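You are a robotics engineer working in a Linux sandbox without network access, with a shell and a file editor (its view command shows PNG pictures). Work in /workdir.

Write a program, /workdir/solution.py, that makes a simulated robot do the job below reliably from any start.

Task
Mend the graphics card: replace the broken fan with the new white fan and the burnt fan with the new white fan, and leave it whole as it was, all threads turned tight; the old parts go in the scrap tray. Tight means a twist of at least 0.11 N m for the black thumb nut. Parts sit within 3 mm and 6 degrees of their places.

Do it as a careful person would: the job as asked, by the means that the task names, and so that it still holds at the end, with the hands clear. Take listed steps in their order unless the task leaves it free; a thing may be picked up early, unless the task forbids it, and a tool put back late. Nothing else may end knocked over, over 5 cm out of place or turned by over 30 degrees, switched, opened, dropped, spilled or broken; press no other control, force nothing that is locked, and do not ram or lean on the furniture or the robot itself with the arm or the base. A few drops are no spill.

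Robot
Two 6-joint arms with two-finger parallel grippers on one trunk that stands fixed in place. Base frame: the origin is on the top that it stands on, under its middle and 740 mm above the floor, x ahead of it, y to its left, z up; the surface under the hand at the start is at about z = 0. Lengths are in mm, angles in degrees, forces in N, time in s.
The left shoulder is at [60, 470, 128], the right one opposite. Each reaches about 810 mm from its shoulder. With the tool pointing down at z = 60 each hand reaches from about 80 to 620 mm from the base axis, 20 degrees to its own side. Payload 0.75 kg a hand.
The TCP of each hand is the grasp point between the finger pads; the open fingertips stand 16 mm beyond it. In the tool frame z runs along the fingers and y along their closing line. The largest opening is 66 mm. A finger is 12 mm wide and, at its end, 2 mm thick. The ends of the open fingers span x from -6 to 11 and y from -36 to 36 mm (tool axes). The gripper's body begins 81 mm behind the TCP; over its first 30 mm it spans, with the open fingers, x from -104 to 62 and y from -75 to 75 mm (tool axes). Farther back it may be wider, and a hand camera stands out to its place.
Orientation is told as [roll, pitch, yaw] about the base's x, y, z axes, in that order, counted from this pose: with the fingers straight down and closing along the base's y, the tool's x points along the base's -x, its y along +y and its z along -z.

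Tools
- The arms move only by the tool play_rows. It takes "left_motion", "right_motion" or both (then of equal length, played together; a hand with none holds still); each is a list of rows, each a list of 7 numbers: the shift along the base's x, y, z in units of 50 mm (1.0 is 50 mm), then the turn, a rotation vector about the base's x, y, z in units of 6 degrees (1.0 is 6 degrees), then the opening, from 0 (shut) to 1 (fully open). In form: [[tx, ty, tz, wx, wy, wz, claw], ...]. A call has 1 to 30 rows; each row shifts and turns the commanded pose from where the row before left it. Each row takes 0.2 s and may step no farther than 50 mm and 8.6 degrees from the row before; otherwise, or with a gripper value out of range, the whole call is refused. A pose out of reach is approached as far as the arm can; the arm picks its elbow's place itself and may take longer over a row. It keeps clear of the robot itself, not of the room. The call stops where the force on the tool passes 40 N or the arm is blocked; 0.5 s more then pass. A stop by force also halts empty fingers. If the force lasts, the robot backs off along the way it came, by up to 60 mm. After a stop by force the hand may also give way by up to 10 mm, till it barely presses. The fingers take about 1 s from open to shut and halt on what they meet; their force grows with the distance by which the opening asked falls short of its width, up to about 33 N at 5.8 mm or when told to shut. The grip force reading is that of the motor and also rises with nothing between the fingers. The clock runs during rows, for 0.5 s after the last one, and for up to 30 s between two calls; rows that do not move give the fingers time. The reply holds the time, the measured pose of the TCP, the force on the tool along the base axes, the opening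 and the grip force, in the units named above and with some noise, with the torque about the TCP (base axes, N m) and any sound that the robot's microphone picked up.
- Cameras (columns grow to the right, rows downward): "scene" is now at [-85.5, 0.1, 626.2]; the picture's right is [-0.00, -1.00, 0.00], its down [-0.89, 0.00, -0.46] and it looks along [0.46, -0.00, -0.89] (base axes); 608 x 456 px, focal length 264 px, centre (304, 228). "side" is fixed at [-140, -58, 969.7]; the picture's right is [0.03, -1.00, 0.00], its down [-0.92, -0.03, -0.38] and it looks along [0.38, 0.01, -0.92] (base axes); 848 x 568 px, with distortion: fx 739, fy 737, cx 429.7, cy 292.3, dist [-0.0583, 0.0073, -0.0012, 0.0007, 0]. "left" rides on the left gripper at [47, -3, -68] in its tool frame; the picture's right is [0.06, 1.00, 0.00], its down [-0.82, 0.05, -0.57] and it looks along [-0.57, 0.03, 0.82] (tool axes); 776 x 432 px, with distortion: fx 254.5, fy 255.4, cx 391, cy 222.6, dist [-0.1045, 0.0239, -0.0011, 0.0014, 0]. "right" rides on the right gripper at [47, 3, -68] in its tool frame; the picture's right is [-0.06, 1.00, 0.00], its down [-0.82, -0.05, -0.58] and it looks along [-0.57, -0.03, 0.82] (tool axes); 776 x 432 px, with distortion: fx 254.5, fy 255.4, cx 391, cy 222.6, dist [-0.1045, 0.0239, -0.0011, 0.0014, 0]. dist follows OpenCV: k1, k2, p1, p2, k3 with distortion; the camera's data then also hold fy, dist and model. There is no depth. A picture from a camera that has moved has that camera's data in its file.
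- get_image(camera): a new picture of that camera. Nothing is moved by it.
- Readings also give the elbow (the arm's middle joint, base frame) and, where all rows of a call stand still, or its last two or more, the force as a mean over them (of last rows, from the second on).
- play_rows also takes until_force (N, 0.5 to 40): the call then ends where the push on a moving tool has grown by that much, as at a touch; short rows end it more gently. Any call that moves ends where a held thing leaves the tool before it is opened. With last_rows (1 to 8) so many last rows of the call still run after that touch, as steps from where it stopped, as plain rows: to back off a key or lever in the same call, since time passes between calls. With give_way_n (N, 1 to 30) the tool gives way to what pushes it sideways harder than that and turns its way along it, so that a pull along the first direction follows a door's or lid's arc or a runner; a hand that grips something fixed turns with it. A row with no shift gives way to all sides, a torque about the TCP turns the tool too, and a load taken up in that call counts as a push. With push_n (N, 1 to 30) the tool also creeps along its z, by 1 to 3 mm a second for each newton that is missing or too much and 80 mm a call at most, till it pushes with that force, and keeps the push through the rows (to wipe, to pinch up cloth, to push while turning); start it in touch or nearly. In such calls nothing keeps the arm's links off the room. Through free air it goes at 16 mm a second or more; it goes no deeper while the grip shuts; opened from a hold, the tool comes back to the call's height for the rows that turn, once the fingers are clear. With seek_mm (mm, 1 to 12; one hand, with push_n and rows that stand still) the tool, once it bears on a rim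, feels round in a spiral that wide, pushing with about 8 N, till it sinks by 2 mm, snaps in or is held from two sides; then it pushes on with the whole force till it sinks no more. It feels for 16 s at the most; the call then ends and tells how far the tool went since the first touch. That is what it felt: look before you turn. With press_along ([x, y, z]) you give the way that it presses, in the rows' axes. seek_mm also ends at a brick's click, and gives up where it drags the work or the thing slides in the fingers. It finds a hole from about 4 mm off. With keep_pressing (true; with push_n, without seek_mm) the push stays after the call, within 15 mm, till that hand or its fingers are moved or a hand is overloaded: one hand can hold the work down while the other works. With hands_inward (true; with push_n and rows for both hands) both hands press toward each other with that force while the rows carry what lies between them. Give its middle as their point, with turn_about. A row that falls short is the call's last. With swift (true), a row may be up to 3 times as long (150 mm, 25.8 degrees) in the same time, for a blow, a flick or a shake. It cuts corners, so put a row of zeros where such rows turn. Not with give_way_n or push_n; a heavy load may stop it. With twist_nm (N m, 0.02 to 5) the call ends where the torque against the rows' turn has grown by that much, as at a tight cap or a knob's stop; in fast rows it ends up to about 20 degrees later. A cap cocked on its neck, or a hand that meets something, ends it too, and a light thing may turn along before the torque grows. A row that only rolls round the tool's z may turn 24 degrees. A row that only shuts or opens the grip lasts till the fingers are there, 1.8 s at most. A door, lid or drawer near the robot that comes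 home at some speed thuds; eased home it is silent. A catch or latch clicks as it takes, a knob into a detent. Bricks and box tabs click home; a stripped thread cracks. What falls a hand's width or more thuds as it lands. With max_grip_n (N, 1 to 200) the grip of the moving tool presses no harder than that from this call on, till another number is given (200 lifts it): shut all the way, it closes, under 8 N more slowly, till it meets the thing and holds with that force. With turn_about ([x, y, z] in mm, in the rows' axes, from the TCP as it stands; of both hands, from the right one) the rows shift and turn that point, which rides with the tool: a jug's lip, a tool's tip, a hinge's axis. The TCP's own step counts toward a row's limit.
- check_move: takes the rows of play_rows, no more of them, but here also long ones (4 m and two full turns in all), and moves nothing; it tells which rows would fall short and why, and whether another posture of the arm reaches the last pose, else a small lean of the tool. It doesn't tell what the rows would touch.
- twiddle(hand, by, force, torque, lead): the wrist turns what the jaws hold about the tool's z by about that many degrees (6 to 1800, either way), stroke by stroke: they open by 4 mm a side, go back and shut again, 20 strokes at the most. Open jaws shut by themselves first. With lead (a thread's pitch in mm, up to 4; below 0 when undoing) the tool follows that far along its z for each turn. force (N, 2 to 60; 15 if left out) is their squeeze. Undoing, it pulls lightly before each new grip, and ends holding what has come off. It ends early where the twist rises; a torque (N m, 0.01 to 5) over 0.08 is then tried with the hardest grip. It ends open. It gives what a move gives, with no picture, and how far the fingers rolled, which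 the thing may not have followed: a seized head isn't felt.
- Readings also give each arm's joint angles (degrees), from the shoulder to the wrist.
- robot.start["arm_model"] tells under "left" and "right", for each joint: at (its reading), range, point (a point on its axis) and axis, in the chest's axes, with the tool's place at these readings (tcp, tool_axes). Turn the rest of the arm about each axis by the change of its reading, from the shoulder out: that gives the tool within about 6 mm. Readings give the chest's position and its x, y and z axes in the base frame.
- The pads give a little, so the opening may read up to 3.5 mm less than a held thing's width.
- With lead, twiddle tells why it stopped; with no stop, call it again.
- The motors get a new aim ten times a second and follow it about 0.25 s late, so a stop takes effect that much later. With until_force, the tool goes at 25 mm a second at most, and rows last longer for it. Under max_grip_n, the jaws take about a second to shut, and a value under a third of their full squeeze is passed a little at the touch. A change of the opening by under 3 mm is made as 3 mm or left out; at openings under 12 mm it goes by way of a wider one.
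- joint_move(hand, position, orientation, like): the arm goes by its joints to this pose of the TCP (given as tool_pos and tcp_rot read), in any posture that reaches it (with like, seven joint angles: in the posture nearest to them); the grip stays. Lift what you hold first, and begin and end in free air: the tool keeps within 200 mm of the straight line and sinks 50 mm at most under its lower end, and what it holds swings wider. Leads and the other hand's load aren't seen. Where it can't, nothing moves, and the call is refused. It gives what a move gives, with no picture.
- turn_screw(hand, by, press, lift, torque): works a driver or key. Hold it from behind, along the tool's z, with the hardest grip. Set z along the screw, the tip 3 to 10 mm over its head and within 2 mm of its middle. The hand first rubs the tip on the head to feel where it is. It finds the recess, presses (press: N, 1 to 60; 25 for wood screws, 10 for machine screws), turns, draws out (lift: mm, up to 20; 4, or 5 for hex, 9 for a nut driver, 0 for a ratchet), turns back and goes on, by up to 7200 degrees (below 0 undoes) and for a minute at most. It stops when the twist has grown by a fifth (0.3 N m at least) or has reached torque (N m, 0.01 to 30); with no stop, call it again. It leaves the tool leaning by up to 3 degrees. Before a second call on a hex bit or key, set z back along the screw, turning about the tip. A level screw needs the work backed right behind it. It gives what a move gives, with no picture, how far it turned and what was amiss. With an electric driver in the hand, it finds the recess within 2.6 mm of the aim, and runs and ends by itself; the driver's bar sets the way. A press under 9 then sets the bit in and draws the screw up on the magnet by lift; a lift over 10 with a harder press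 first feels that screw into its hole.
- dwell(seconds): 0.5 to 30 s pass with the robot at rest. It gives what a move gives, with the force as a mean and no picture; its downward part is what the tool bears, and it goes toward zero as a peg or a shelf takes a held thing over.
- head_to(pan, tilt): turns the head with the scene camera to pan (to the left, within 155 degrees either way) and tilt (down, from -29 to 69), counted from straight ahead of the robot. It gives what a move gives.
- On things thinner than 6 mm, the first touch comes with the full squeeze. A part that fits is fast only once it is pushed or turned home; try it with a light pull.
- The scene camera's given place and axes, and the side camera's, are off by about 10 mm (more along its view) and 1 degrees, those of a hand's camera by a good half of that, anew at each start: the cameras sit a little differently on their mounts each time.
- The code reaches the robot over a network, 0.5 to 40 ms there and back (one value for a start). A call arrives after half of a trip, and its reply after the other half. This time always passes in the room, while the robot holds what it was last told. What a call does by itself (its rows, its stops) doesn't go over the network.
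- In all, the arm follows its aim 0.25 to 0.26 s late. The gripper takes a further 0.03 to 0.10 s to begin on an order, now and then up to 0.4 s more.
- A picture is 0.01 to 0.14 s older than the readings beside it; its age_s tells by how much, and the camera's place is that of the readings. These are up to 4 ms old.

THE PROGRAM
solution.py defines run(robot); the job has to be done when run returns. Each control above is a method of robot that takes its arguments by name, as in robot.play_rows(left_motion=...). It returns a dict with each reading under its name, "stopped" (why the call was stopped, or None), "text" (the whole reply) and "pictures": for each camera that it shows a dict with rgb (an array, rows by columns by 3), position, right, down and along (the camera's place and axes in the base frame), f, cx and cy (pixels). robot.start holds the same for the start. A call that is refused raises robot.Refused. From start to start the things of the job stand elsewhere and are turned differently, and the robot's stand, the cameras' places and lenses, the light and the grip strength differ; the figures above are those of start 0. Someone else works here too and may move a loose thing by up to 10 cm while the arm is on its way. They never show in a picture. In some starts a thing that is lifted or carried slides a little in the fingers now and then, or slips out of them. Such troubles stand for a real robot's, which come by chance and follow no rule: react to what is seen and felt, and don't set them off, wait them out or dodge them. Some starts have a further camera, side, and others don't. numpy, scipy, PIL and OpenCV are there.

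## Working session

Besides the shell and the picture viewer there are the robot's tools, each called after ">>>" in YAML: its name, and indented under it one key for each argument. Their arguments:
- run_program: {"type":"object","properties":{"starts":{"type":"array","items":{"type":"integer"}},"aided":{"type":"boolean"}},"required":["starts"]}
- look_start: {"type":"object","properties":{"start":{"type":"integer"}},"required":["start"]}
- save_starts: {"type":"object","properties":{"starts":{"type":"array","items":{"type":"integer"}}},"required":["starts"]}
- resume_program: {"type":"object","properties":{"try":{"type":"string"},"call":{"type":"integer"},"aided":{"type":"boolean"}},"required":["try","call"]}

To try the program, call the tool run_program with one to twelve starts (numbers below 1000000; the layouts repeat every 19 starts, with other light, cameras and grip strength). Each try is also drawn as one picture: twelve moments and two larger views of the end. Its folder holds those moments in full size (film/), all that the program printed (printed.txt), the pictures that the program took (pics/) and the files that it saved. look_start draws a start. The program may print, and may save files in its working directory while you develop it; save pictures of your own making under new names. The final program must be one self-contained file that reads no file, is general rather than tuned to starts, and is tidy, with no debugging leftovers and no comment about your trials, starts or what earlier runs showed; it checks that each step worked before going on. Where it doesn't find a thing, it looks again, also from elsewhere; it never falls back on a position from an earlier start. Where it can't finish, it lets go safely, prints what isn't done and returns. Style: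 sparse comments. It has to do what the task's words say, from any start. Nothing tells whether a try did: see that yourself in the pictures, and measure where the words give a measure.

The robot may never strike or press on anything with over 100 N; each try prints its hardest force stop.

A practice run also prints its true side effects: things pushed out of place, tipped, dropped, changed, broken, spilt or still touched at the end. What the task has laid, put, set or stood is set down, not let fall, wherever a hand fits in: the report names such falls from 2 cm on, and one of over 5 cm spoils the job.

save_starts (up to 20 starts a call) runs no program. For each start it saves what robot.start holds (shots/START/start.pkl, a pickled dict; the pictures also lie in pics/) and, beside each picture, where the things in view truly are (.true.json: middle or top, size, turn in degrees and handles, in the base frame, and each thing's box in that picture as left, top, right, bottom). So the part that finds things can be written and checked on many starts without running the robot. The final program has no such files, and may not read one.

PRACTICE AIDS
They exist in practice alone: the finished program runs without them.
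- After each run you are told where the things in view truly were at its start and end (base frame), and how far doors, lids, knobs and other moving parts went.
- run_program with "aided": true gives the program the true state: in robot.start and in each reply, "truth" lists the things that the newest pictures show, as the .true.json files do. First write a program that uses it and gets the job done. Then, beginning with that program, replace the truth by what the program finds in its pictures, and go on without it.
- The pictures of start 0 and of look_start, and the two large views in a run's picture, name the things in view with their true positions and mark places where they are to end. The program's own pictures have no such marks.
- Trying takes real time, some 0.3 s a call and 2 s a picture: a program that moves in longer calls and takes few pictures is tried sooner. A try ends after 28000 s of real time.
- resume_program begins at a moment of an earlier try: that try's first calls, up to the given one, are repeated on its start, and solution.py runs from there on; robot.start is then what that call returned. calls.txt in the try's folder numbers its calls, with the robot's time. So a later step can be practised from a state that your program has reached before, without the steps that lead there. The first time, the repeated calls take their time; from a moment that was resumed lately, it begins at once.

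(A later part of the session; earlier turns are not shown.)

>>> run_program:
  starts: [1,4,7,16]
  aided: true

```text
start 1: the program ran to its end; ended at 894 s after 703 calls; force stops 0; side effects: none; picture: runs/028_start1/film.png
truly, at the start (base frame, mm): clamped graphics card middle [255.0, 57.0, 36.0], turned -89.0 degrees; white fan middle [224.0, 405.0, 10.0], turned -110.0 degrees; white fan middle [255.0, 57.0, 54.0], turned -89.0 degrees; white fan middle [195.0, 326.0, 10.0], turned -110.0 degrees; red shroud middle [255.0, 57.0, 59.0], turned -89.0 degrees; black thumb nut middle [254.0, 156.0, 72.0], turned -89.0 degrees; black thumb nut middle [256.0, -42.0, 72.0], turned -89.0 degrees; broken fan middle [255.0, 115.0, 54.0], turned -89.0 degrees; burnt fan middle [256.0, -1.0, 54.0], turned -89.0 degrees; vga scrap top [244.0, -255.0, 4.0], turned -79.0 degrees; graphics card leaflet middle [488.0, 120.0, 133.0], turned -76.0 degrees; scrap tray middle [244.0, -255.0, 14.0], turned -79.0 degrees; spares tray middle [209.0, 365.0, 6.0], turned -110.0 degrees
truly, at the end (base frame, mm): clamped graphics card middle [255.0, 56.0, 36.0], turned -90.0 degrees; white fan middle [255.0, 114.0, 54.0], turned -90.0 degrees; white fan middle [255.0, 56.0, 54.0], turned -90.0 degrees; white fan middle [256.0, -1.0, 54.0], turned -89.0 degrees; red shroud middle [256.0, 56.0, 59.0], turned -90.0 degrees; black thumb nut middle [254.0, 155.0, 72.0], turned -54.0 degrees; black thumb nut middle [256.0, -43.0, 72.0], turned 17.0 degrees; broken fan middle [242.0, -220.0, 10.0], turned -80.0 degrees; burnt fan middle [251.0, -291.0, 10.0], turned -80.0 degrees; vga scrap top [244.0, -254.0, 4.0], turned -79.0 degrees; yellow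 cloth middle [293.0, -587.0, 18.0], its own corners [[178.0, -602.0, 2.0], [280.0, -582.0, 1.0], [345.0, -509.0, 6.0], [255.0, -639.0, 2.0]], 22% lying open; spares tray middle [209.0, 365.0, 6.0], turned -110.0 degrees; scrap tray middle [244.0, -254.0, 14.0], turned -79.0 degrees; orange staff t-shirt middle [327.0, 697.0, 48.0], its own corners (two of the hem, then the upper outer ends) [[336.0, 603.0, 8.0], [308.0, 707.0, 6.0], [457.0, 617.0, 16.0], [268.0, 628.0, 5.0]], the middle of its top edge [360.0, 808.0, 8.0], 12% lying open; wash basket middle [350.0, 705.0, 35.0], turned -90.0 degrees; graphics card leaflet middle [488.0, 120.0, 133.0], turned -76.0 degrees
 card s=0.76 [-2.  0.  0.] 101 1.00 off [ 0.16 -0.44  0.94  2.15 -1.4   3.06] T [250.34  53.49   0.01 -90.11   0.  ]
   inspect thumb nut [-0.49  0.01  0.59 -0.01 -0.02  0.  ] 21 0.95
   settle 9 [-0.09 -0.18 -0.34 -0.56 -0.33  0.05]
   over [ 0.31 -0.01  6.16  0.73 -1.22  0.05]
   over [ 1.26  0.49  4.37  0.75 -1.13 -0.35]
   settle 5 [ 0.07 -0.39 -0.21 -0.75 -0.22  0.05]
   over [ 0.99 -0.34  6.29  0.62 -1.41  0.05]
   over [ 2.6   0.52  4.22  0.73 -1.52 -0.13]
   settle 1 [-0.07 -0.44 -0.36 -0.36 -0.34  0.14]
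   over [-0.36  0.08  6.14  0.74 -1.02  0.14]
   over [-0.92 -0.48  0.04  0.11 -0.08 -0.15]
   settle 3 [ 0.03  0.4  -0.47  0.13 -0.26  0.29]
   settle 1 [ 0.24  0.02 -0.97  0.14 -0.35  0.29]
   settle 2 [-0.12 -0.46  0.54 -0.18 -0.48 -0.3 ]
   settle 0 [ 0.09  0.43  0.63 -0.18 -0.47 -0.  ]
   settle 1 [-0.11  0.1   0.31  0.02 -0.57 -0.1 ]
   settle 0 [-0.23  0.29  0.22  0.03 -0.46 -0.  ]
   settle 0 [ 0.1   0.07  0.22 -0.08 -0.57 -0.  ]
   twist 2210 0.25 0.09
   twist 2215 0.29 0.09
STEP put_on_nut 99 t 756.6 542.5
   call 592
   look #65 right thumb nut s=1.13 [ 2. -3.  0.] 36 1.00 off [-0.83 -0.04  0.07  4.89 -1.49 -3.01] T [141.38 -53.44   0.33  79.97   0.  ]
   look #66 right thumb nut s=1.13 [ 0. -1.  0.] 36 1.00 off [-0.85  0.04 -0.02  4.98 -1.17 -3.02] T [140.74 -55.22   0.31  79.97   0.  ]
   settle 3 [ 0.33  0.47 -1.28  0.47 -0.12 -0.05]
   settle 1 [ 0.1   0.54  0.01  0.83 -0.06 -0.16]
   look #67 right graphics card s=0.82 [-6.  4.  0.] 102 1.00 off [-0.92  0.07 -0.1   5.23 -1.59 -3.03] T [255.14  64.95   0.01 -89.34   0.  ]
   look #68 right graphics card s=0.84 [2. 0. 0.] 106 1.00 off [-0.85 -0.12  0.02  5.31 -1.36 -2.98] T [253.76  63.87   0.01 -89.31   0.  ]
   inspect thumb nut [-1.8   0.03  0.96 -0.   -0.06  0.  ] 19 0.9
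   settle 2 [-0.11  0.2   0.23 -0.56  0.14 -0.31]
   over [ 0.2   0.08  6.73 -0.12  0.01 -0.3 ]
   over [ 1.93 -0.57  4.35 -0.24 -0.19 -0.15]
   settle 2 [ 0.1  -0.45 -0.83 -0.95  0.24 -0.19]
   over [-0.93  0.4   5.66  0.    0.4  -0.18]
   over [0.13 0.58 0.09 0.18 0.47 0.05]
   settle 4 [-0.06  0.21 -0.66  0.33 -0.87  0.01]
   settle 2 [-0.03  0.4   0.28  1.06 -0.5  -0.22]
   settle 2 [-0.3   0.31  0.37  0.26 -0.27  0.  ]
   settle 2 [-0.22 -0.11  0.42  0.36 -0.58 -0.  ]
   settle 4 [-0.26  0.44  0.36  0.43 -0.86 -0.18]
   settle 2 [-0.1  -0.44  0.08  0.55 -0.49 -0.07]
   settle 2 [-0.24  0.02 -0.38  0.62 -0.77  0.2 ]
   twist 2130 0.09 0.09
   twist 2135 0.1 0.09
   twist 2140 0.2 0.09
   twist 2145 0.26 0.09

start 4: the program ran to its end; ended at 742 s after 578 calls; force stops 0; side effects: none; picture: runs/028_start4/film.png
truly, at the start (base frame, mm): clamped graphics card middle [138.0, -31.0, 36.0], turned -90.0 degrees; white fan middle [212.0, 361.0, 10.0], turned -95.0 degrees; white fan middle [138.0, -31.0, 54.0], turned -90.0 degrees; white fan middle [205.0, 277.0, 10.0], turned -95.0 degrees; red shroud middle [138.0, -31.0, 59.0], turned -90.0 degrees; black thumb nut middle [137.0, 68.0, 72.0], turned -90.0 degrees; black thumb nut middle [138.0, -130.0, 72.0], turned -90.0 degrees; broken fan middle [137.0, 27.0, 54.0], turned -90.0 degrees; burnt fan middle [138.0, -89.0, 54.0], turned -90.0 degrees; vga scrap top [207.0, -299.0, 4.0], turned -108.0 degrees; graphics card leaflet middle [400.0, 112.0, 133.0], turned -85.0 degrees; scrap tray middle [207.0, -299.0, 14.0], turned -108.0 degrees; yellow cloth middle [293.0, -637.0, 18.0], its own corners [[178.0, -652.0, 2.0], [280.0, -632.0, 1.0], [345.0, -559.0, 6.0], [255.0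, -689.0, 2.0]], 22% lying open; spares tray middle [209.0, 319.0, 6.0], turned -95.0 degrees
truly, at the end (base frame, mm): clamped graphics card middle [138.0, -31.0, 36.0], turned -90.0 degrees; white fan middle [137.0, 27.0, 54.0], turned -90.0 degrees; white fan middle [138.0, -31.0, 54.0], turned -90.0 degrees; white fan middle [138.0, -89.0, 54.0], turned -90.0 degrees; red shroud middle [138.0, -30.0, 59.0], turned -90.0 degrees; black thumb nut middle [137.0, 68.0, 72.0], turned -39.0 degrees; black thumb nut middle [138.0, -130.0, 72.0], turned -3.0 degrees; broken fan middle [218.0, -275.0, 10.0], turned -108.0 degrees; burnt fan middle [193.0, -339.0, 10.0], turned -108.0 degrees; vga scrap top [207.0, -298.0, 4.0], turned -108.0 degrees; orange staff t-shirt middle [327.0, 647.0, 48.0], its own corners (two of the hem, then the upper outer ends) [[336.0, 553.0, 8.0], [308.0, 657.0, 6.0], [457.0, 567.0, 16.0], [268.0, 578.0, 5.0]], the middle of its top edge [360.0, 758.0, 8.0], 12% lying open; scrap tray middle [207.0, -298.0, 14.0], turned -108.0 degrees; spares tray middle [209.0, 319.0, 6.0], turned -95.0 degrees; yellow cloth middle [293.0, -637.0, 18.0], its own corners [[178.0, -652.0, 2.0], [280.0, -632.0, 1.0], [345.0, -559.0, 6.0], [255.0, -689.0, 2.0]], 22% lying open; wash basket middle [350.0, 655.0, 35.0], turned -90.0 degrees; graphics card leaflet middle [400.0, 112.0, 133.0], turned -85.0 degrees
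5 1.85] T [103.74 174.03   0.51 -82.24   0.  ]
   look #52 left thumb nut s=0.91 [-4.  1.  0.] 31 0.86 off [0.05 0.23 0.2  0.25 2.16 1.83] T [103.48 173.84   0.45 -82.24   0.  ]
   settle 3 [-0.08  0.35 -0.35 -0.37 -0.37  0.01]
   settle 1 [ 0.48 -0.02 -0.8  -0.47 -0.44  0.11]
   look #53 left graphics card s=0.77 [ -8. -12.   0.] 116 1.00 off [ 0.08 -0.03  0.17  0.18  1.86  1.82] T [130.34 -30.77  -0.   -89.71   0.  ]
   look #54 left graphics card s=0.81 [-2.  0.  0.] 106 1.00 off [ 0.09 -0.08  0.14  0.04  2.04  1.76] T [130.61 -30.03  -0.   -89.69   0.  ]
   inspect thumb nut [-0.21 -0.06  1.02  0.01 -0.03 -0.  ] 19 0.95
   settle 4 [-0.42 -0.22  0.75  0.23  0.34 -0.21]
   over [ 0.29 -0.44  7.25 -0.21 -0.47 -0.21]
   over [-0.37 -0.62  0.57 -0.4   0.44 -0.22]
   settle 5 [0.3  0.16 0.03 0.33 0.08 0.3 ]
   settle 1 [ 0.22 -0.51  0.45  0.43  0.05  0.2 ]
   settle 9 [-0.17 -0.07  0.52  0.96  0.07  0.  ]
   settle 2 [ 0.06  0.53  0.93  1.01  0.51 -0.31]
   settle 2 [-0.06  0.16  0.43  1.06  0.03  0.1 ]
   settle 10 [ 0.13 -0.18  0.82  0.94  0.31  0.19]
   settle 2 [0.19 0.24 0.82 1.   0.15 0.2 ]
   twist 2170 0.21 0.09
   twist 2175 0.27 0.09
STEP put_on_nut 99 t 613.5 476.5
   call 476
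   look #56 right thumb nut s=1.14 [ 6. -2.  0.] 34 0.94 off [-0.18  0.37  0.14 -1.53  0.63  0.89] T [ 111.01 -231.83    0.43   79.6     0.  ]
   look #57 right thumb nut s=1.14 [1. 0. 0.] 36 1.00 off [-0.21  0.54  0.11 -1.43  0.75  0.89] T [ 110.22 -233.14    0.58   79.6     0.  ]
   settle 2 [-0.28  0.95  0.56  0.06  0.37 -0.5 ]
   settle 2 [-0.22  0.51 -0.3   0.21  0.18  0.03]
   look #58 right graphics card s=0.80 [ 8. 12.  0.] 109 1.00 off [-0.27  0.37  0.05 -1.33  0.29  0.89] T [141.74 -32.67  -0.   -90.38   0.  ]
   look #59 right graphics card s=0.84 [2. 0. 0.] 110 1.00 off [-0.26  0.3   0.05 -1.51  0.29  0.92] T [142.61 -33.19  -0.   -90.41   0.  ]
   inspect thumb nut [ 0.06 -0.07  0.63  0.01 -0.01  0.  ] 20 0.91
   settle 1 [-0.13 -0.06  0.14 -0.6  -0.1  -0.66]
   over [-0.04  0.09  6.64 -0.3  -0.19 -0.66]
   over [-1.17  0.51  0.26 -0.08  0.6  -0.64]
   settle 6 [-0.2  -0.24  0.41 -1.09  0.09 -0.11]
   settle 1 [ 0.21  0.35  0.4  -0.74  0.03 -0.21]
   settle 3 [-0.29 -0.18  0.31 -0.89  0.03  0.19]
   settle 1 [ 0.19  0.07  0.22 -0.73 -0.26 -0.2 ]
   settle 1 [-0.05  0.51  0.13 -0.66 -0.47  0.1 ]
   settle 1 [-0.32 -0.33  0.69 -0.67  0.1  -0.31]
   settle 1 [-0.15  0.22  0.57 -0.45  0.17 -0.3 ]
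   twist 2150 0.15 0.1
   twist 2155 0.17 0.1
   twist 2160 0.23 0.1

start 7: the program ran to its end; ended at 365 s after 278 calls; force stops 0; side effects: none; picture: runs/028_start7/film.png
truly, at the start (base frame, mm): clamped graphics card middle [180.0, 147.0, 36.0], turned -113.0 degrees; white fan middle [239.0, 466.0, 10.0], turned -88.0 degrees; white fan middle [180.0, 147.0, 54.0], turned -113.0 degrees; white fan middle [242.0, 382.0, 10.0], turned -88.0 degrees; red shroud middle [180.0, 147.0, 59.0], turned -113.0 degrees; black thumb nut middle [219.0, 238.0, 72.0], turned -113.0 degrees; black thumb nut middle [142.0, 56.0, 72.0], turned -113.0 degrees; broken fan middle [203.0, 200.0, 54.0], turned -113.0 degrees; burnt fan middle [158.0, 93.0, 54.0], turned -113.0 degrees; vga scrap top [182.0, -180.0, 4.0], turned -83.0 degrees; yellow cloth middle [293.0, -487.0, 18.0], its own corners [[178.0, -502.0, 2.0], [280.0, -482.0, 1.0], [345.0, -409.0, 6.0], [255.0, -539.0, 2.0]], 22% lying open; spares tray middle [240.0, 424.0, 6.0], turned -88.0 degrees; graphics card leaflet middle [450.0, 253.0, 133.0], turned -78.0 degrees; scrap tray middle [182.0, -180.0, 14.0], turned -83.0 degrees
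truly, at the end (base frame, mm): clamped graphics card middle [179.0, 148.0, 36.0], turned -112.0 degrees; white fan middle [239.0, 466.0, 10.0], turned -88.0 degrees; white fan middle [179.0, 148.0, 54.0], turned -112.0 degrees; white fan middle [242.0, 382.0, 10.0], turned -88.0 degrees; red shroud middle [179.0, 148.0, 59.0], turned -112.0 degrees; black thumb nut middle [-14.0, 257.0, 9.0], turned -84.0 degrees; black thumb nut middle [106.0, -6.0, 9.0], turned 126.0 degrees; broken fan middle [201.0, 201.0, 54.0], turned -112.0 degrees; burnt fan middle [157.0, 94.0, 54.0], turned -112.0 degrees; vga scrap top [182.0, -180.0, 4.0], turned -83.0 degrees; yellow cloth middle [293.0, -487.0, 18.0], its own corners [[178.0, -502.0, 2.0], [280.0, -482.0, 1.0], [345.0, -409.0, 6.0], [255.0, -539.0, 2.0]], 22% lying open; scrap tray middle [182.0, -180.0, 14.0], turned -83.0 degrees; graphics card leaflet middle [450.0, 253.0, 133.0], turned -78.0 degrees; spares tray middle [240.0, 424.0, 6.0], turned -88.0 degrees
umb nut
STEP take_off_nut 99 t 312.3 22.0
   call 235
   look #20 left graphics card s=0.79 [ 0. -2.  2.] 73 1.00 off [ 0.29 -0.23  0.19  0.48  1.89 -1.43] T [ 167.35  146.04    0.   -112.29    0.  ]
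   look #21 left graphics card s=0.79 [ 0. -2.  2.] 61 1.00 off [ 0.38 -0.23  0.16  0.44  1.91 -1.43] T [ 167.17  146.26    0.   -112.35    0.  ]
   settle 2 [ 0.46  0.43 -0.85  1.05 -0.33  0.13]
   settle 2 [-0.22  0.51 -0.19  0.94 -0.22  0.11]
take_off_nut: the fingers did not close on the thumb nut
STEP take_off_nut 99 t 330.5 22.0
   call 250
   look #22 left graphics card s=0.79 [ 0. -2.  2.] 71 1.00 off [ 0.35 -0.25  0.16  0.5   1.83 -1.42] T [ 166.76  145.4     0.   -112.32    0.  ]
   look #23 left graphics card s=0.79 [ 0.  2. -2.] 61 1.00 off [ 0.45 -0.21  0.14  0.48  1.85 -1.41] T [ 166.6   145.58    0.   -112.38    0.  ]
   settle 3 [ 0.7   0.25  0.15  0.64 -0.04  0.21]
   settle 1 [-0.11 -0.48 -0.29  0.48  0.14  0.3 ]
take_off_nut: the fingers did not close on the thumb nut
STEP take_off_nut 99 t 348.7 22.0
   call 265
   look #24 left graphics card s=0.79 [ 0.  2. -2.] 74 1.00 off [ 0.43 -0.21  0.13  0.52  1.81 -1.43] T [ 166.56  144.82    0.   -112.38    0.  ]
   look #25 left graphics card s=0.79 [ 0.  2. -2.] 61 1.00 off [ 0.43 -0.17  0.04  0.52  1.86 -1.46] T [ 167.04  145.16    0.   -112.39    0.  ]
   settle 1 [-0.3  -0.66 -1.05  0.64 -0.24  0.22]
   settle 1 [ 0.41  0.15  1.    0.65 -0.43  0.2 ]
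take_off_nut: the fingers did not close on the thumb nut
Traceback (most recent call last):
  File "solution.py", line 842, in attempt
    return step(*args)
  File "solution.py", line 1092, in take_off_nut
    self.unscrew(arm, x)
    ~~~~~~~~~~~~^^^^^^^^
  File "solution.py", line 1077, in unscrew
    self.pinch_nut(arm, x, 150)
    ~~~~~~~~~~~~~~^^^^^^^^^^^^^
  File "solution.py", line 1065, in pinch_nut
    raise Trouble('the fingers did not close on the thumb nut')
<run_path>.Trouble: the fingers did not close on the thumb nut

During handling of the above exception, another exception occurred:

Traceback (most recent call last):
  File "solution.py", line 1347, in run
    else: _run(robot)
          ~~~~^^^^^^^
  File "solution.py", line 1293, in run
    Job(robot).mend()
    ~~~~~~~~~~~~~~~^^
  File "solution.py", line 1281, in mend
    self.attempt(self.take_off_nut, x)
    ~~~~~~~~~~~~^^^^^^^^^^^^^^^^^^^^^^
  File "solution.py", line 849, in attempt
    raise Trouble(trouble)
<run_path>.Trouble: the fingers did not close on the thumb nut

start 16: the program ran to its end; ended at 826 s after 635 calls; force stops 0; side effects: none; picture: runs/028_start16/film.png
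truly, at the start (base frame, mm): clamped graphics card middle [241.0, -88.0, 36.0], turned -88.0 degrees; white fan middle [252.0, 239.0, 10.0], turned -107.0 degrees; white fan middle [241.0, -88.0, 54.0], turned -88.0 degrees; white fan middle [227.0, 159.0, 10.0], turned -107.0 degrees; red shroud middle [241.0, -88.0, 59.0], turned -88.0 degrees; black thumb nut middle [238.0, 11.0, 72.0], turned -88.0 degrees; black thumb nut middle [244.0, -187.0, 72.0], turned -88.0 degrees; broken fan middle [239.0, -30.0, 54.0], turned -88.0 degrees; burnt fan middle [243.0, -146.0, 54.0], turned -88.0 degrees; vga scrap top [223.0, -379.0, 4.0], turned -67.0 degrees; orange staff t-shirt middle [327.0, 597.0, 48.0], its own corners (two of the hem, then the upper outer ends) [[336.0, 503.0, 8.0], [308.0, 607.0, 6.0], [457.0, 517.0, 16.0], [268.0, 528.0, 5.0]], the middle of its top edge [360.0, 708.0, 8.0], 12% lying open; wash basket middle [350.0, 605.0, 35.0], turned -90.0 degrees; scrap tray middle [223.0, -379.0, 14.0], turned -67.0 degrees; spares tray middle [239.0, 199.0, 6.0], turned -107.0 degrees; yellow cloth middle [293.0, -687.0, 18.0], its own corners [[178.0, -702.0, 2.0], [280.0, -682.0, 1.0], [345.0, -609.0, 6.0], [255.0, -739.0, 2.0]], 22% lying open; graphics card leaflet middle [478.0, -69.0, 133.0], turned -89.0 degrees
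truly, at the end (base frame, mm): clamped graphics card middle [240.0, -88.0, 36.0], turned -88.0 degrees; white fan middle [239.0, -30.0, 54.0], turned -88.0 degrees; white fan middle [240.0, -88.0, 54.0], turned -88.0 degrees; white fan middle [242.0, -146.0, 54.0], turned -89.0 degrees; red shroud middle [240.0, -87.0, 59.0], turned -88.0 degrees; black thumb nut middle [237.0, 11.0, 72.0], turned -103.0 degrees; black thumb nut middle [243.0, -187.0, 72.0], turned 28.0 degrees; broken fan middle [215.0, -349.0, 10.0], turned -67.0 degrees; burnt fan middle [238.0, -414.0, 10.0], turned 113.0 degrees; vga scrap top [223.0, -379.0, 4.0], turned -67.0 degrees; scrap tray middle [223.0, -379.0, 14.0], turned -67.0 degrees; orange staff t-shirt middle [327.0, 597.0, 48.0], its own corners (two of the hem, then the upper outer ends) [[336.0, 503.0, 8.0], [308.0, 607.0, 6.0], [457.0, 517.0, 16.0], [268.0, 528.0, 5.0]], the middle of its top edge [360.0, 708.0, 8.0], 12% lying open; wash basket middle [350.0, 605.0, 35.0], turned -90.0 degrees; yellow cloth middle [293.0, -687.0, 18.0], its own corners [[178.0, -702.0, 2.0], [280.0, -682.0, 1.0], [345.0, -609.0, 6.0], [255.0, -739.0, 2.0]], 22% lying open; spares tray middle [239.0, 199.0, 6.0], turned -107.0 degrees; graphics card leaflet middle [478.0, -69.0, 133.0], turned -89.0 degrees
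64 left graphics card s=0.84 [-6.  4.  2.] 106 1.00 off [ 0.22  0.47 -0.55 -1.03 -0.71  1.25] T [244.71 -87.31  -0.   -87.69   0.  ]
   look #65 left graphics card s=0.82 [-2.  0.  0.] 96 1.00 off [ 0.25  0.55 -0.73 -1.06 -0.51  1.25] T [244.74 -87.12  -0.   -87.68   0.  ]
   inspect thumb nut [-0.53  0.04  0.18 -0.   -0.02  0.  ] 21 1.0
   settle 2 [-0.01  0.44  0.2   0.5  -0.19  0.12]
   over [-0.43  0.05  6.7   0.4  -0.06  0.12]
   over [-0.74  0.12  3.67  0.31  0.25  0.12]
   settle 3 [ 0.24  0.1  -0.3   0.2  -0.1   0.11]
   over [ 0.37 -0.22  6.2   0.3  -0.35  0.11]
   over [ 0.81  1.09 -0.66  0.11  0.16 -0.09]
   settle 4 [-0.44  0.36 -0.05 -0.13  0.29 -0.09]
   settle 0 [ 0.31  0.15 -0.44 -0.16  0.09  0.  ]
   settle 3 [ 0.5  -0.2  -0.64 -0.35  0.12 -0.  ]
   settle 5 [-0.07  0.07 -0.35 -0.51  0.45  0.2 ]
   settle 0 [-0.25  0.19 -0.25 -0.42  0.34  0.  ]
   settle 0 [ 0.37  0.03 -0.53 -0.64  0.27  0.  ]
   settle 4 [ 0.39  0.01 -0.83 -0.66  0.17  0.2 ]
   twist 2170 0.16 0.1
   twist 2175 0.21 0.1
STEP put_on_nut 99 t 692.3 551.8
   call 530
   look #67 right thumb nut s=1.20 [2. 4. 0.] 30 0.83 off [-0.52 -0.33 -0.12  1.78  0.26  3.88] T [  23.43 -187.21    0.54   96.36    0.  ]
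   look #68 right thumb nut s=1.25 [ 0. -2.  0.] 34 0.94 off [-0.43 -0.31 -0.23  1.77  0.23  3.84] T [  23.94 -187.19    0.54   96.36    0.  ]
   settle 3 [ 0.27  0.1   0.78 -0.2  -0.01 -0.2 ]
   settle 2 [-0.22 -0.35  0.15 -0.26  0.22 -0.05]
   look #69 right graphics card s=0.84 [-4. -4. -2.] 112 1.00 off [-0.45 -0.15 -0.12  1.89  0.11  3.84] T [240.06 -84.44  -0.   -89.2    0.  ]
   look #70 right graphics card s=0.84 [2. 0. 0.] 105 1.00 off [-0.29 -0.05 -0.26  1.83  0.15  3.78] T [239.76 -84.43  -0.   -89.07   0.  ]
   inspect thumb nut [-0.17  0.02  0.46  0.02 -0.03  0.  ] 22 1.0
   settle 3 [-0.13  0.12 -0.94 -0.65  0.74 -0.15]
   over [ 0.13  0.16  5.56  0.28 -0.07 -0.16]
   over [ 0.64 -0.74  5.26  0.08 -0.19  0.04]
   settle 1 [ 0.36  0.09  0.87 -0.54  0.65 -0.15]
   over [-0.33  0.15  7.37  0.19 -0.18 -0.15]
   over [-1.68 -0.08  1.14  0.61  0.75  0.03]
   settle 3 [-0.03 -0.49 -0.22  0.    0.65  0.14]
   settle 2 [-0.15  0.45 -0.27  0.45  0.87  0.11]
   settle 5 [ 0.07 -0.37 -0.61  0.08  0.7  -0.1 ]
   settle 0 [ 0.44 -0.02 -0.94  0.01  0.41  0.  ]
   settle 0 [ 0.12 -0.08 -0.95 -0.22  0.42 -0.  ]
   settle 1 [ 0.13 -0.34 -0.77 -0.4   0.32 -0.  ]
   settle 1 [-0.28 -0.24 -0.77 -0.4   0.32  0.11]
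   twist 2130 0.08 0.1
   twist 2150 0.31 0.1
   twist 2155 0.33 0.1
```

```bash
cd /workdir; for d in runs/028*; do echo $d; grep -v -E "^   (look|settle|call|over|twist)" $d/printed.txt | cut -c1-200 | head -70; done
```

```text
runs/028_start1
STEP wake t 0.0 0.0
   mount left [ 1.41 -6.73 -0.02  0.04  0.28 -0.16] 0.9453125
STEP wake t 4.2 0.0
   mount right [ 3.02 -2.08  3.36 -0.13 -0.72  0.43] 0.9453125
STEP survey t 4.2 8.6
   candidates graphics card [(0.74, array([232.,  48.])), (0.35, array([ 724., -372.])), (0.27, array([436.,  36.])), (0.27, array([ 236., -268.])), (0.2, array([ 656., -148.]))]
   candidates scrap tray [(0.88, array([ 232., -272.])), (0.6, array([ 756., -324.])), (0.59, array([ 760., -440.])), (0.5, array([264.,  16.])), (0.47, array([256.,  84.]))]
STEP study_card t 4.2 8.6
   hubs {-58: array([197.36, 175.09, 132.35], dtype=float32), 0: array([219.64, 211.08, 193.26], dtype=float32), 58: array([94.91, 63.35, 44.82], dtype=float32)} -58 58
STEP study_card t 4.2 19.9
   hubs {-58: array([213.74, 188.9 , 144.74], dtype=float32), 0: array([239.84, 232.46, 220.12], dtype=float32), 58: array([131.8 ,  98.8 ,  80.84], dtype=float32)} -58 58
STEP choose_spots t 31.1 23.6
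   spot shroud left 46.36488268416778 [120. 132.] -89.99999999999999
   spot thumb nut left 47.0 [ 36. 152.] -89.99999999999999
   spot thumb nut right 47.0 [140. -56.] -89.99999999999999
STEP take_off_nut -99 t 31.1 23.6
   inspect thumb nut [ 0.58 -0.   -1.37 -0.02  0.04  0.  ] 20 0.91
   put thumb nut [-1.27 -1.7   0.9  -0.58  0.04 -0.16]
STEP take_off_nut 99 t 139.5 23.6
take_off_nut: the thumb nut does not come off
STEP take_off_nut 99 t 143.4 347.6
   inspect thumb nut [-0.13 -0.   -2.61  0.01  0.06 -0.  ] 22 1.0
   put thumb nut [-0.68  2.19  0.38  0.83  0.1   0.56]
STEP take_off_shroud t 143.4 383.5
   inspect shroud [ 0.66  0.03 -0.14 -0.04  0.01 -0.19] 132 1.0
   put shroud [ 0.26 -0.49  0.3  -0.23 -0.16 -0.26]
STEP scrap_fan -58 t 417.5 387.5
   plan right -15 -38
   inspect broken fan [-0.47 -0.08  0.05  0.   -0.11  0.21] 32 0.8
   FORCE 457.9 [-5.2, -6.9, 20.9]
   put broken fan [ 0.66  2.26  2.43  0.74 -0.26 -0.42]
STEP fit_fan -58 t 421.4 461.7
   candidates new fan [(1.02, array([168., 310.])), (0.94, array([192., 388.])), (0.87, array([258.,  48.])), (0.48, array([580., 410.])), (0.42, array([477., 600.]))]
   phases [ 1.7 14.5 24.  11.2]
   plan left 0 -110.25395262982298
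   inspect new fan [-0.22 -0.02 -0.28  0.17 -0.28  0.06] 33 0.82
   fan miss [-0.02 -0.02  0.08  0.02  0.07 -0.54]
STEP scrap_fan 58 t 509.1 465.8
   plan right 0 38
   inspect burnt fan [-0.49 -0.01  0.05  0.28 -0.32 -0.19] 32 0.8
   put burnt fan [-1.34  0.73  1.76  0.22 -0.14  0.19]
STEP fit_fan 58 t 513.1 538.4
   candidates new fan [(1.02, array([168., 310.])), (0.98, array([255., 110.])), (0.87, array([258.,  48.])), (0.48, array([580., 410.])), (0.45, array([485., 610.]))]
   phases [ 1.5 14.4 24.2 11.3]
   plan left 0 -110.30349841451407
   inspect new fan [-0.43 -0.    0.12  0.08 -0.27 -0.02] 35 0.88
   fan miss [ 0.14 -0.15 -0.35 -0.    0.05  0.36]
STEP put_on_shroud t 584.6 542.5
   NOT SEEN shroud [(0.1, array([ -2., -12.,  24.]))]
put_on_shroud: the shroud is not to be seen
STEP put_on_shroud t 591.2 542.5
   NOT SEEN shroud [(0.48, array([  4., -34.,  -2.]))]
   candidates shroud [(0.89, array([ 85., 187.]))]
   inspect shroud [-0.17  0.04 -0.33  0.22 -0.19 -0.28] 130 0.98
STEP put_on_nut -99 t 624.2 542.5
   inspect thumb nut [-0.49  0.01  0.59 -0.01 -0.02  0.  ] 21 0.95
STEP put_on_nut 99 t 756.6 542.5
   inspect thumb nut [-1.8   0.03  0.96 -0.   -0.06  0.  ] 19 0.9
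runs/028_start16
STEP wake t 0.0 0.0
   mount left [ -1.7    1.1  -14.65   0.32   0.28  -0.05] 0.9765625
STEP wake t 3.1 0.0
   mount right [ 2.54  7.73 -8.91 -0.57 -0.26 -0.06] 0.984375
STEP survey t 3.1 6.7
   candidates graphics card [(0.7, array([244., -84.])), (0.33, array([ 696., -468.])), (0.26, array([ 444., -140.])), (0.25, array([ 168., -340.])), (0.23, array([ 688., -312.]))]
   candidates scrap tray [(0.87, array([ 224., -380.])), (0.51, array([ 280., -124.])), (0.4, array([ 760., -492.])), (0.23, array([ 732., -268.])), (0.16, array([ 476., -180.]))]
STEP study_card t 3.1 6.7
   hubs {-58: array([238.17, 219.2 , 187.72], dtype=float32), 0: array([218.69, 211.73, 205.9 ], dtype=float32), 58: array([142.37,  96.91,  72.02], dtype=float32)} -58 58
STEP study_card t 3.1 16.8
   hubs {-58: array([180.38, 164.75, 135.08], dtype=float32), 0: array([254.58, 254.51, 254.65], dtype=float32), 58: array([132.44,  97.24,  79.43], dtype=float32)} -58 58
STEP choose_spots t 29.1 20.5
   spot shroud right 44.99880843602675 [ 112. -152.] -89.99999999999999
   spot thumb nut left 45.405882034941776 [152.  96.] -89.99999999999999
   spot thumb nut right 47.0 [  28. -188.] -89.99999999999999
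STEP take_off_nut -99 t 29.1 20.5
   inspect thumb nut [-0.02  0.07  0.52 -0.01 -0.06 -0.  ] 22 1.0
   put thumb nut [ 0.67 -0.87 -1.15 -0.26 -0.21 -0.41]
STEP take_off_nut 99 t 169.2 20.5
   inspect thumb nut [ 0.31 -0.04 -2.77 -0.01  0.05 -0.  ] 23 1.0
   put thumb nut [ 0.24  1.57 -2.34  0.1  -0.22  0.26]
STEP take_off_shroud t 172.9 290.0
   inspect shroud [ 0.36 -0.01  0.1   1.06 -0.06 -0.3 ] 128 1.0
   put shroud [ 0.92  2.38 -1.02  0.05 -0.34  0.24]
STEP scrap_fan -58 t 172.9 313.4
   plan right 0 -38
   inspect broken fan [ 0.31  0.02  0.13  0.26 -0.73 -0.09] 26 0.65
   put broken fan [-1.43  0.2   1.46 -0.26 -0.04  0.36]
STEP fit_fan -58 t 172.9 343.9
   candidates new fan [(0.83, array([260., 248.])), (0.77, array([233., 168.])), (0.73, array([270., -95.])), (0.44, array([495., 692.])), (0.41, array([-85.,  80.]))]
   phases [ 1.2 14.1 24.5 11.6]
   plan left 0 -107.1233821835098
   inspect new fan [-0.19  0.05  0.63 -0.04 -0.38  0.11] 38 0.95
   fan miss [-0.1   0.57 -0.04 -0.03  0.09  0.02]
STEP scrap_fan 58 t 387.1 348.5
   plan right 0 38
   inspect burnt fan [ 0.3  -0.1  -0.12  0.07  0.05  0.09] 32 0.8
   put burnt fan [-0.49 -1.18  1.9  -0.03  0.09 -0.02]
STEP fit_fan 58 t 391.5 422.6
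   candidates new fan [(0.77, array([233., 168.])), (0.71, array([270., -95.])), (0.65, array([270., -30.])), (0.41, array([570., 655.])), (0.41, array([-85.,  80.]))]
   phases [ 1.4 14.2 24.3 11.5]
   plan left -23 -107.20655881058718
   inspect new fan [-0.32  0.05  0.15  0.23 -0.02 -0.32] 38 0.97
   FORCE 464.7 [-6.7, 21.0, 3.3]
fit_fan: the fan does not go into its seat
STEP fit_fan 58 t 469.0 426.0
   inspect new fan [-0.02  0.01  0.03  0.03 -0.14 -0.02] 38 0.97
fit_fan: the fan does not go into its seat
STEP fit_fan 58 t 485.4 426.0
   inspect new fan [ 0.06  0.03 -0.08  0.01 -0.1   0.03] 39 1.0
   fan miss [ 0.11  0.02  0.37 -0.34  0.01 -0.2 ]
STEP put_on_shroud t 504.7 426.0
   NOT SEEN graphics card [(0.83, array([ -0.8, -38.4,  -1. ]))]
   candidates graphics card [(0.36, array([ 366., -105.]))]
   inspect shroud [ 0.05 -0.03  0.11  0.18 -0.01  0.01] 129 1.0
STEP put_on_nut -99 t 509.6 548.0
   NOT SEEN thumb nut [(0.08, array([-12.,  11.,   0.]))]
put_on_nut: the thumb nut is not to be seen
STEP put_on_nut -99 t 558.8 551.8
   NOT SEEN thumb nut [(0.54, array([-35.,  38.,   0.])), (0.35, array([40., 34.,  0.])), (0.01, array([-36., -20.,   0.]))]
   candidates thumb nut [(0.95, array([145.,   9.])), (0.76, array([260.,  56.])), (0.74, array([227.,  56.])), (0.69, array([214.,  -9.])), (0.48, array([55.,  1.]))]
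   inspect thumb nut [-0.53  0.04  0.18 -0.   -0.02  0.  ] 21 1.0
STEP put_on_nut 99 t 692.3 551.8
   inspect thumb nut [-0.17  0.02  0.46  0.02 -0.03  0.  ] 22 1.0
runs/028_start4
STEP wake t 0.0 0.0
   mount left [ 3.89 -2.86  0.28 -0.6   0.07  0.26] 0.796875
STEP wake t 5.3 0.0
   mount right [-6.61  1.97  6.34  0.41 -0.51 -0.15] 0.90625
STEP survey t 5.3 8.3
   candidates graphics card [(0.75, array([136., -28.])), (0.33, array([ 752., -400.])), (0.28, array([ 224., -256.])), (0.22, array([364.,  48.])), (0.16, array([344., 184.]))]
   candidates scrap tray [(0.92, array([ 212., -296.])), (0.48, array([144., -64.])), (0.48, array([148., -64.])), (0.48, array([ 760., -352.])), (0.46, array([148.,   4.]))]
STEP study_card t 5.3 8.3
   hubs {-58: array([207.35, 176.83, 136.47], dtype=float32), 0: array([187.63, 171.5 , 157.07], dtype=float32), 58: array([123.25,  80.94,  56.41], dtype=float32)} -58 58
STEP study_card t 5.3 17.9
   hubs {-58: array([191.54, 170.96, 133.63], dtype=float32), 0: array([252.83, 247.47, 239.  ], dtype=float32), 58: array([123.6 ,  96.06,  79.92], dtype=float32)} -58 58
STEP choose_spots t 29.6 21.4
   spot shroud right 39.130940445545264 [  12. -204.] -80.0
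   spot thumb nut left 45.405882034941776 [104. 168.] -89.99999999999999
   spot thumb nut right 47.0 [ 108. -232.] -89.99999999999999
STEP take_off_nut -99 t 29.6 21.4
   inspect thumb nut [-1.72  0.05  2.86  0.01 -0.12  0.  ] 14 0.7
   put thumb nut [ 1.2   0.14 -3.29  0.23  0.02 -0.14]
STEP take_off_nut 99 t 143.7 21.4
   inspect thumb nut [-0.92 -0.02 -0.43 -0.02 -0.   -0.  ] 23 1.0
   put thumb nut [ 0.84 -1.58 -0.04 -0.12 -0.06  0.1 ]
STEP take_off_shroud t 147.5 261.8
   inspect shroud [ 0.22 -0.03 -0.02  0.45  0.01  0.06] 125 1.0
   put shroud [-0.32  0.39  0.29  0.19  0.2   0.2 ]
STEP scrap_fan -58 t 147.5 286.6
   plan right 0 -38
   inspect broken fan [-0.19  0.06  0.3   0.18 -0.06 -0.12] 32 0.8
   put broken fan [ 0.22 -2.13  0.74  0.31  0.06  0.11]
STEP fit_fan -58 t 147.5 317.6
   candidates new fan [(0.84, array([205., 280.])), (0.83, array([212., 362.])), (0.66, array([158., -35.])), (0.44, array([548., 430.])), (0.41, array([388., -97.]))]
   phases [ 1.8 14.7 23.9 11.1]
   plan left 0 -94.49386054326528
   inspect new fan [-0.2  -0.06  0.31 -0.12 -0.25 -0.1 ] 33 0.82
   fan miss [ 0.15 -0.16  0.02 -0.09  0.1  -0.15]
STEP scrap_fan 58 t 355.4 320.9
   plan right 0 38
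   inspect burnt fan [ 0.33  0.05 -0.15  0.03 -0.13  0.18] 32 0.8
   put burnt fan [-2.43 -1.18  0.49 -0.32  0.16 -0.2 ]
STEP fit_fan 58 t 359.5 387.3
   candidates new fan [(0.84, array([205., 280.])), (0.71, array([155.,  28.])), (0.64, array([158., -32.])), (0.44, array([548., 430.])), (0.41, array([390., -97.]))]
   phases [ 2.1 15.  23.6 10.7]
   plan left -3 -94.54175183099001
   inspect new fan [ 0.07 -0.06  0.28 -0.29 -0.04  0.06] 34 0.85
   fan miss [ 0.39  0.24 -0.22  0.05  0.11 -0.2 ]
STEP put_on_shroud t 432.0 390.7
   inspect shroud [ 0.18 -0.03 -0.22  0.01 -0.   -0.01] 125 1.0
STEP put_on_nut -99 t 436.6 472.7
   inspect thumb nut [-0.21 -0.06  1.02  0.01 -0.03 -0.  ] 19 0.95
STEP put_on_nut 99 t 613.5 476.5
   inspect thumb nut [ 0.06 -0.07  0.63  0.01 -0.01  0.  ] 20 0.91
runs/028_start7
STEP wake t 0.0 0.0
   mount left [-0.34  2.23  2.8  -0.48  0.42  0.3 ] 0.9765625
STEP wake t 3.1 0.0
   mount right [-0.54  4.36 -3.02  0.22 -0.42  0.12] 0.859375
STEP survey t 3.1 6.3
   candidates graphics card [(0.86, array([176., 148.])), (0.34, array([ 756., -296.])), (0.28, array([ 184., -140.])), (0.27, array([420., 180.])), (0.19, array([648., 116.]))]
   candidates scrap tray [(0.97, array([ 184., -184.])), (0.49, array([ 760., -236.])), (0.45, array([184., 128.])), (0.42, array([ 760., -356.])), (0.22, array([724., 196.]))]
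STEP study_card t 3.1 6.3
   hubs {-58: array([156.86, 136.64, 101.94], dtype=float32), 0: array([194.91, 186.33, 175.94], dtype=float32), 58: array([74.15, 50.43, 37.31], dtype=float32)} -58 58
STEP study_card t 3.1 17.5
   hubs {-58: array([253.87, 223.38, 175.19], dtype=float32), 0: array([255. , 255. , 246.8], dtype=float32), 58: array([177.76, 140.04, 113.64], dtype=float32)} -58 58
STEP choose_spots t 30.6 22.0
   spot shroud left 46.06932827184275 [ 48. 212.] 70.0
   spot thumb nut left 44.36665625650534 [-20. 264.] -89.99999999999999
   spot thumb nut left 35.0 [-32. 204.] -89.99999999999999
STEP take_off_nut -99 t 30.6 22.0
   inspect thumb nut [-0.88  0.2  -1.45 -0.03  0.   -0.  ] 22 1.0
   FORCE 149.3 [3.8, 7.5, 21.8]
   put thumb nut [-1.3  -3.21 -1.81 -0.6   0.29  0.02]
STEP take_off_nut 99 t 153.1 22.0
take_off_nut: the fingers did not close on the thumb nut
STEP take_off_nut 99 t 277.1 22.0
take_off_nut: the fingers did not close on the thumb nut
STEP take_off_nut 99 t 295.9 22.0
take_off_nut: the fingers did not close on the thumb nut
STEP take_off_nut 99 t 312.3 22.0
take_off_nut: the fingers did not close on the thumb nut
STEP take_off_nut 99 t 330.5 22.0
take_off_nut: the fingers did not close on the thumb nut
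STEP take_off_nut 99 t 348.7 22.0
take_off_nut: the fingers did not close on the thumb nut
Traceback (most recent call last):
  File "solution.py", line 842, in attempt
    return step(*args)
  File "solution.py", line 1092, in take_off_nut
    self.unscrew(arm, x)
    ~~~~~~~~~~~~^^^^^^^^
  File "solution.py", line 1077, in unscrew
    self.pinch_nut(arm, x, 150)
    ~~~~~~~~~~~~~~^^^^^^^^^^^^^
  File "solution.py", line 1065, in pinch_nut
    raise Trouble('the fingers did not close on the thumb nut')
<run_path>.Trouble: the fingers did not close on the thumb nut

During handling of the above exception, another exception occurred:

Traceback (most recent call last):
  File "solution.py", line 1347, in run
    else: _run(robot)
          ~~~~^^^^^^^
  File "solution.py", line 1293, in run
    Job(robot).mend()
    ~~~~~~~~~~~~~~~^^
  File "solution.py", line 1281, in mend
    self.attempt(self.take_off_nut, x)
    ~~~~~~~~~~~~^^^^^^^^^^^^^^^^^^^^^^
  File "solution.py", line 849, in attempt
    raise Trouble(trouble)
<run_path>.Trouble: the fingers did not close on the thumb nut
```

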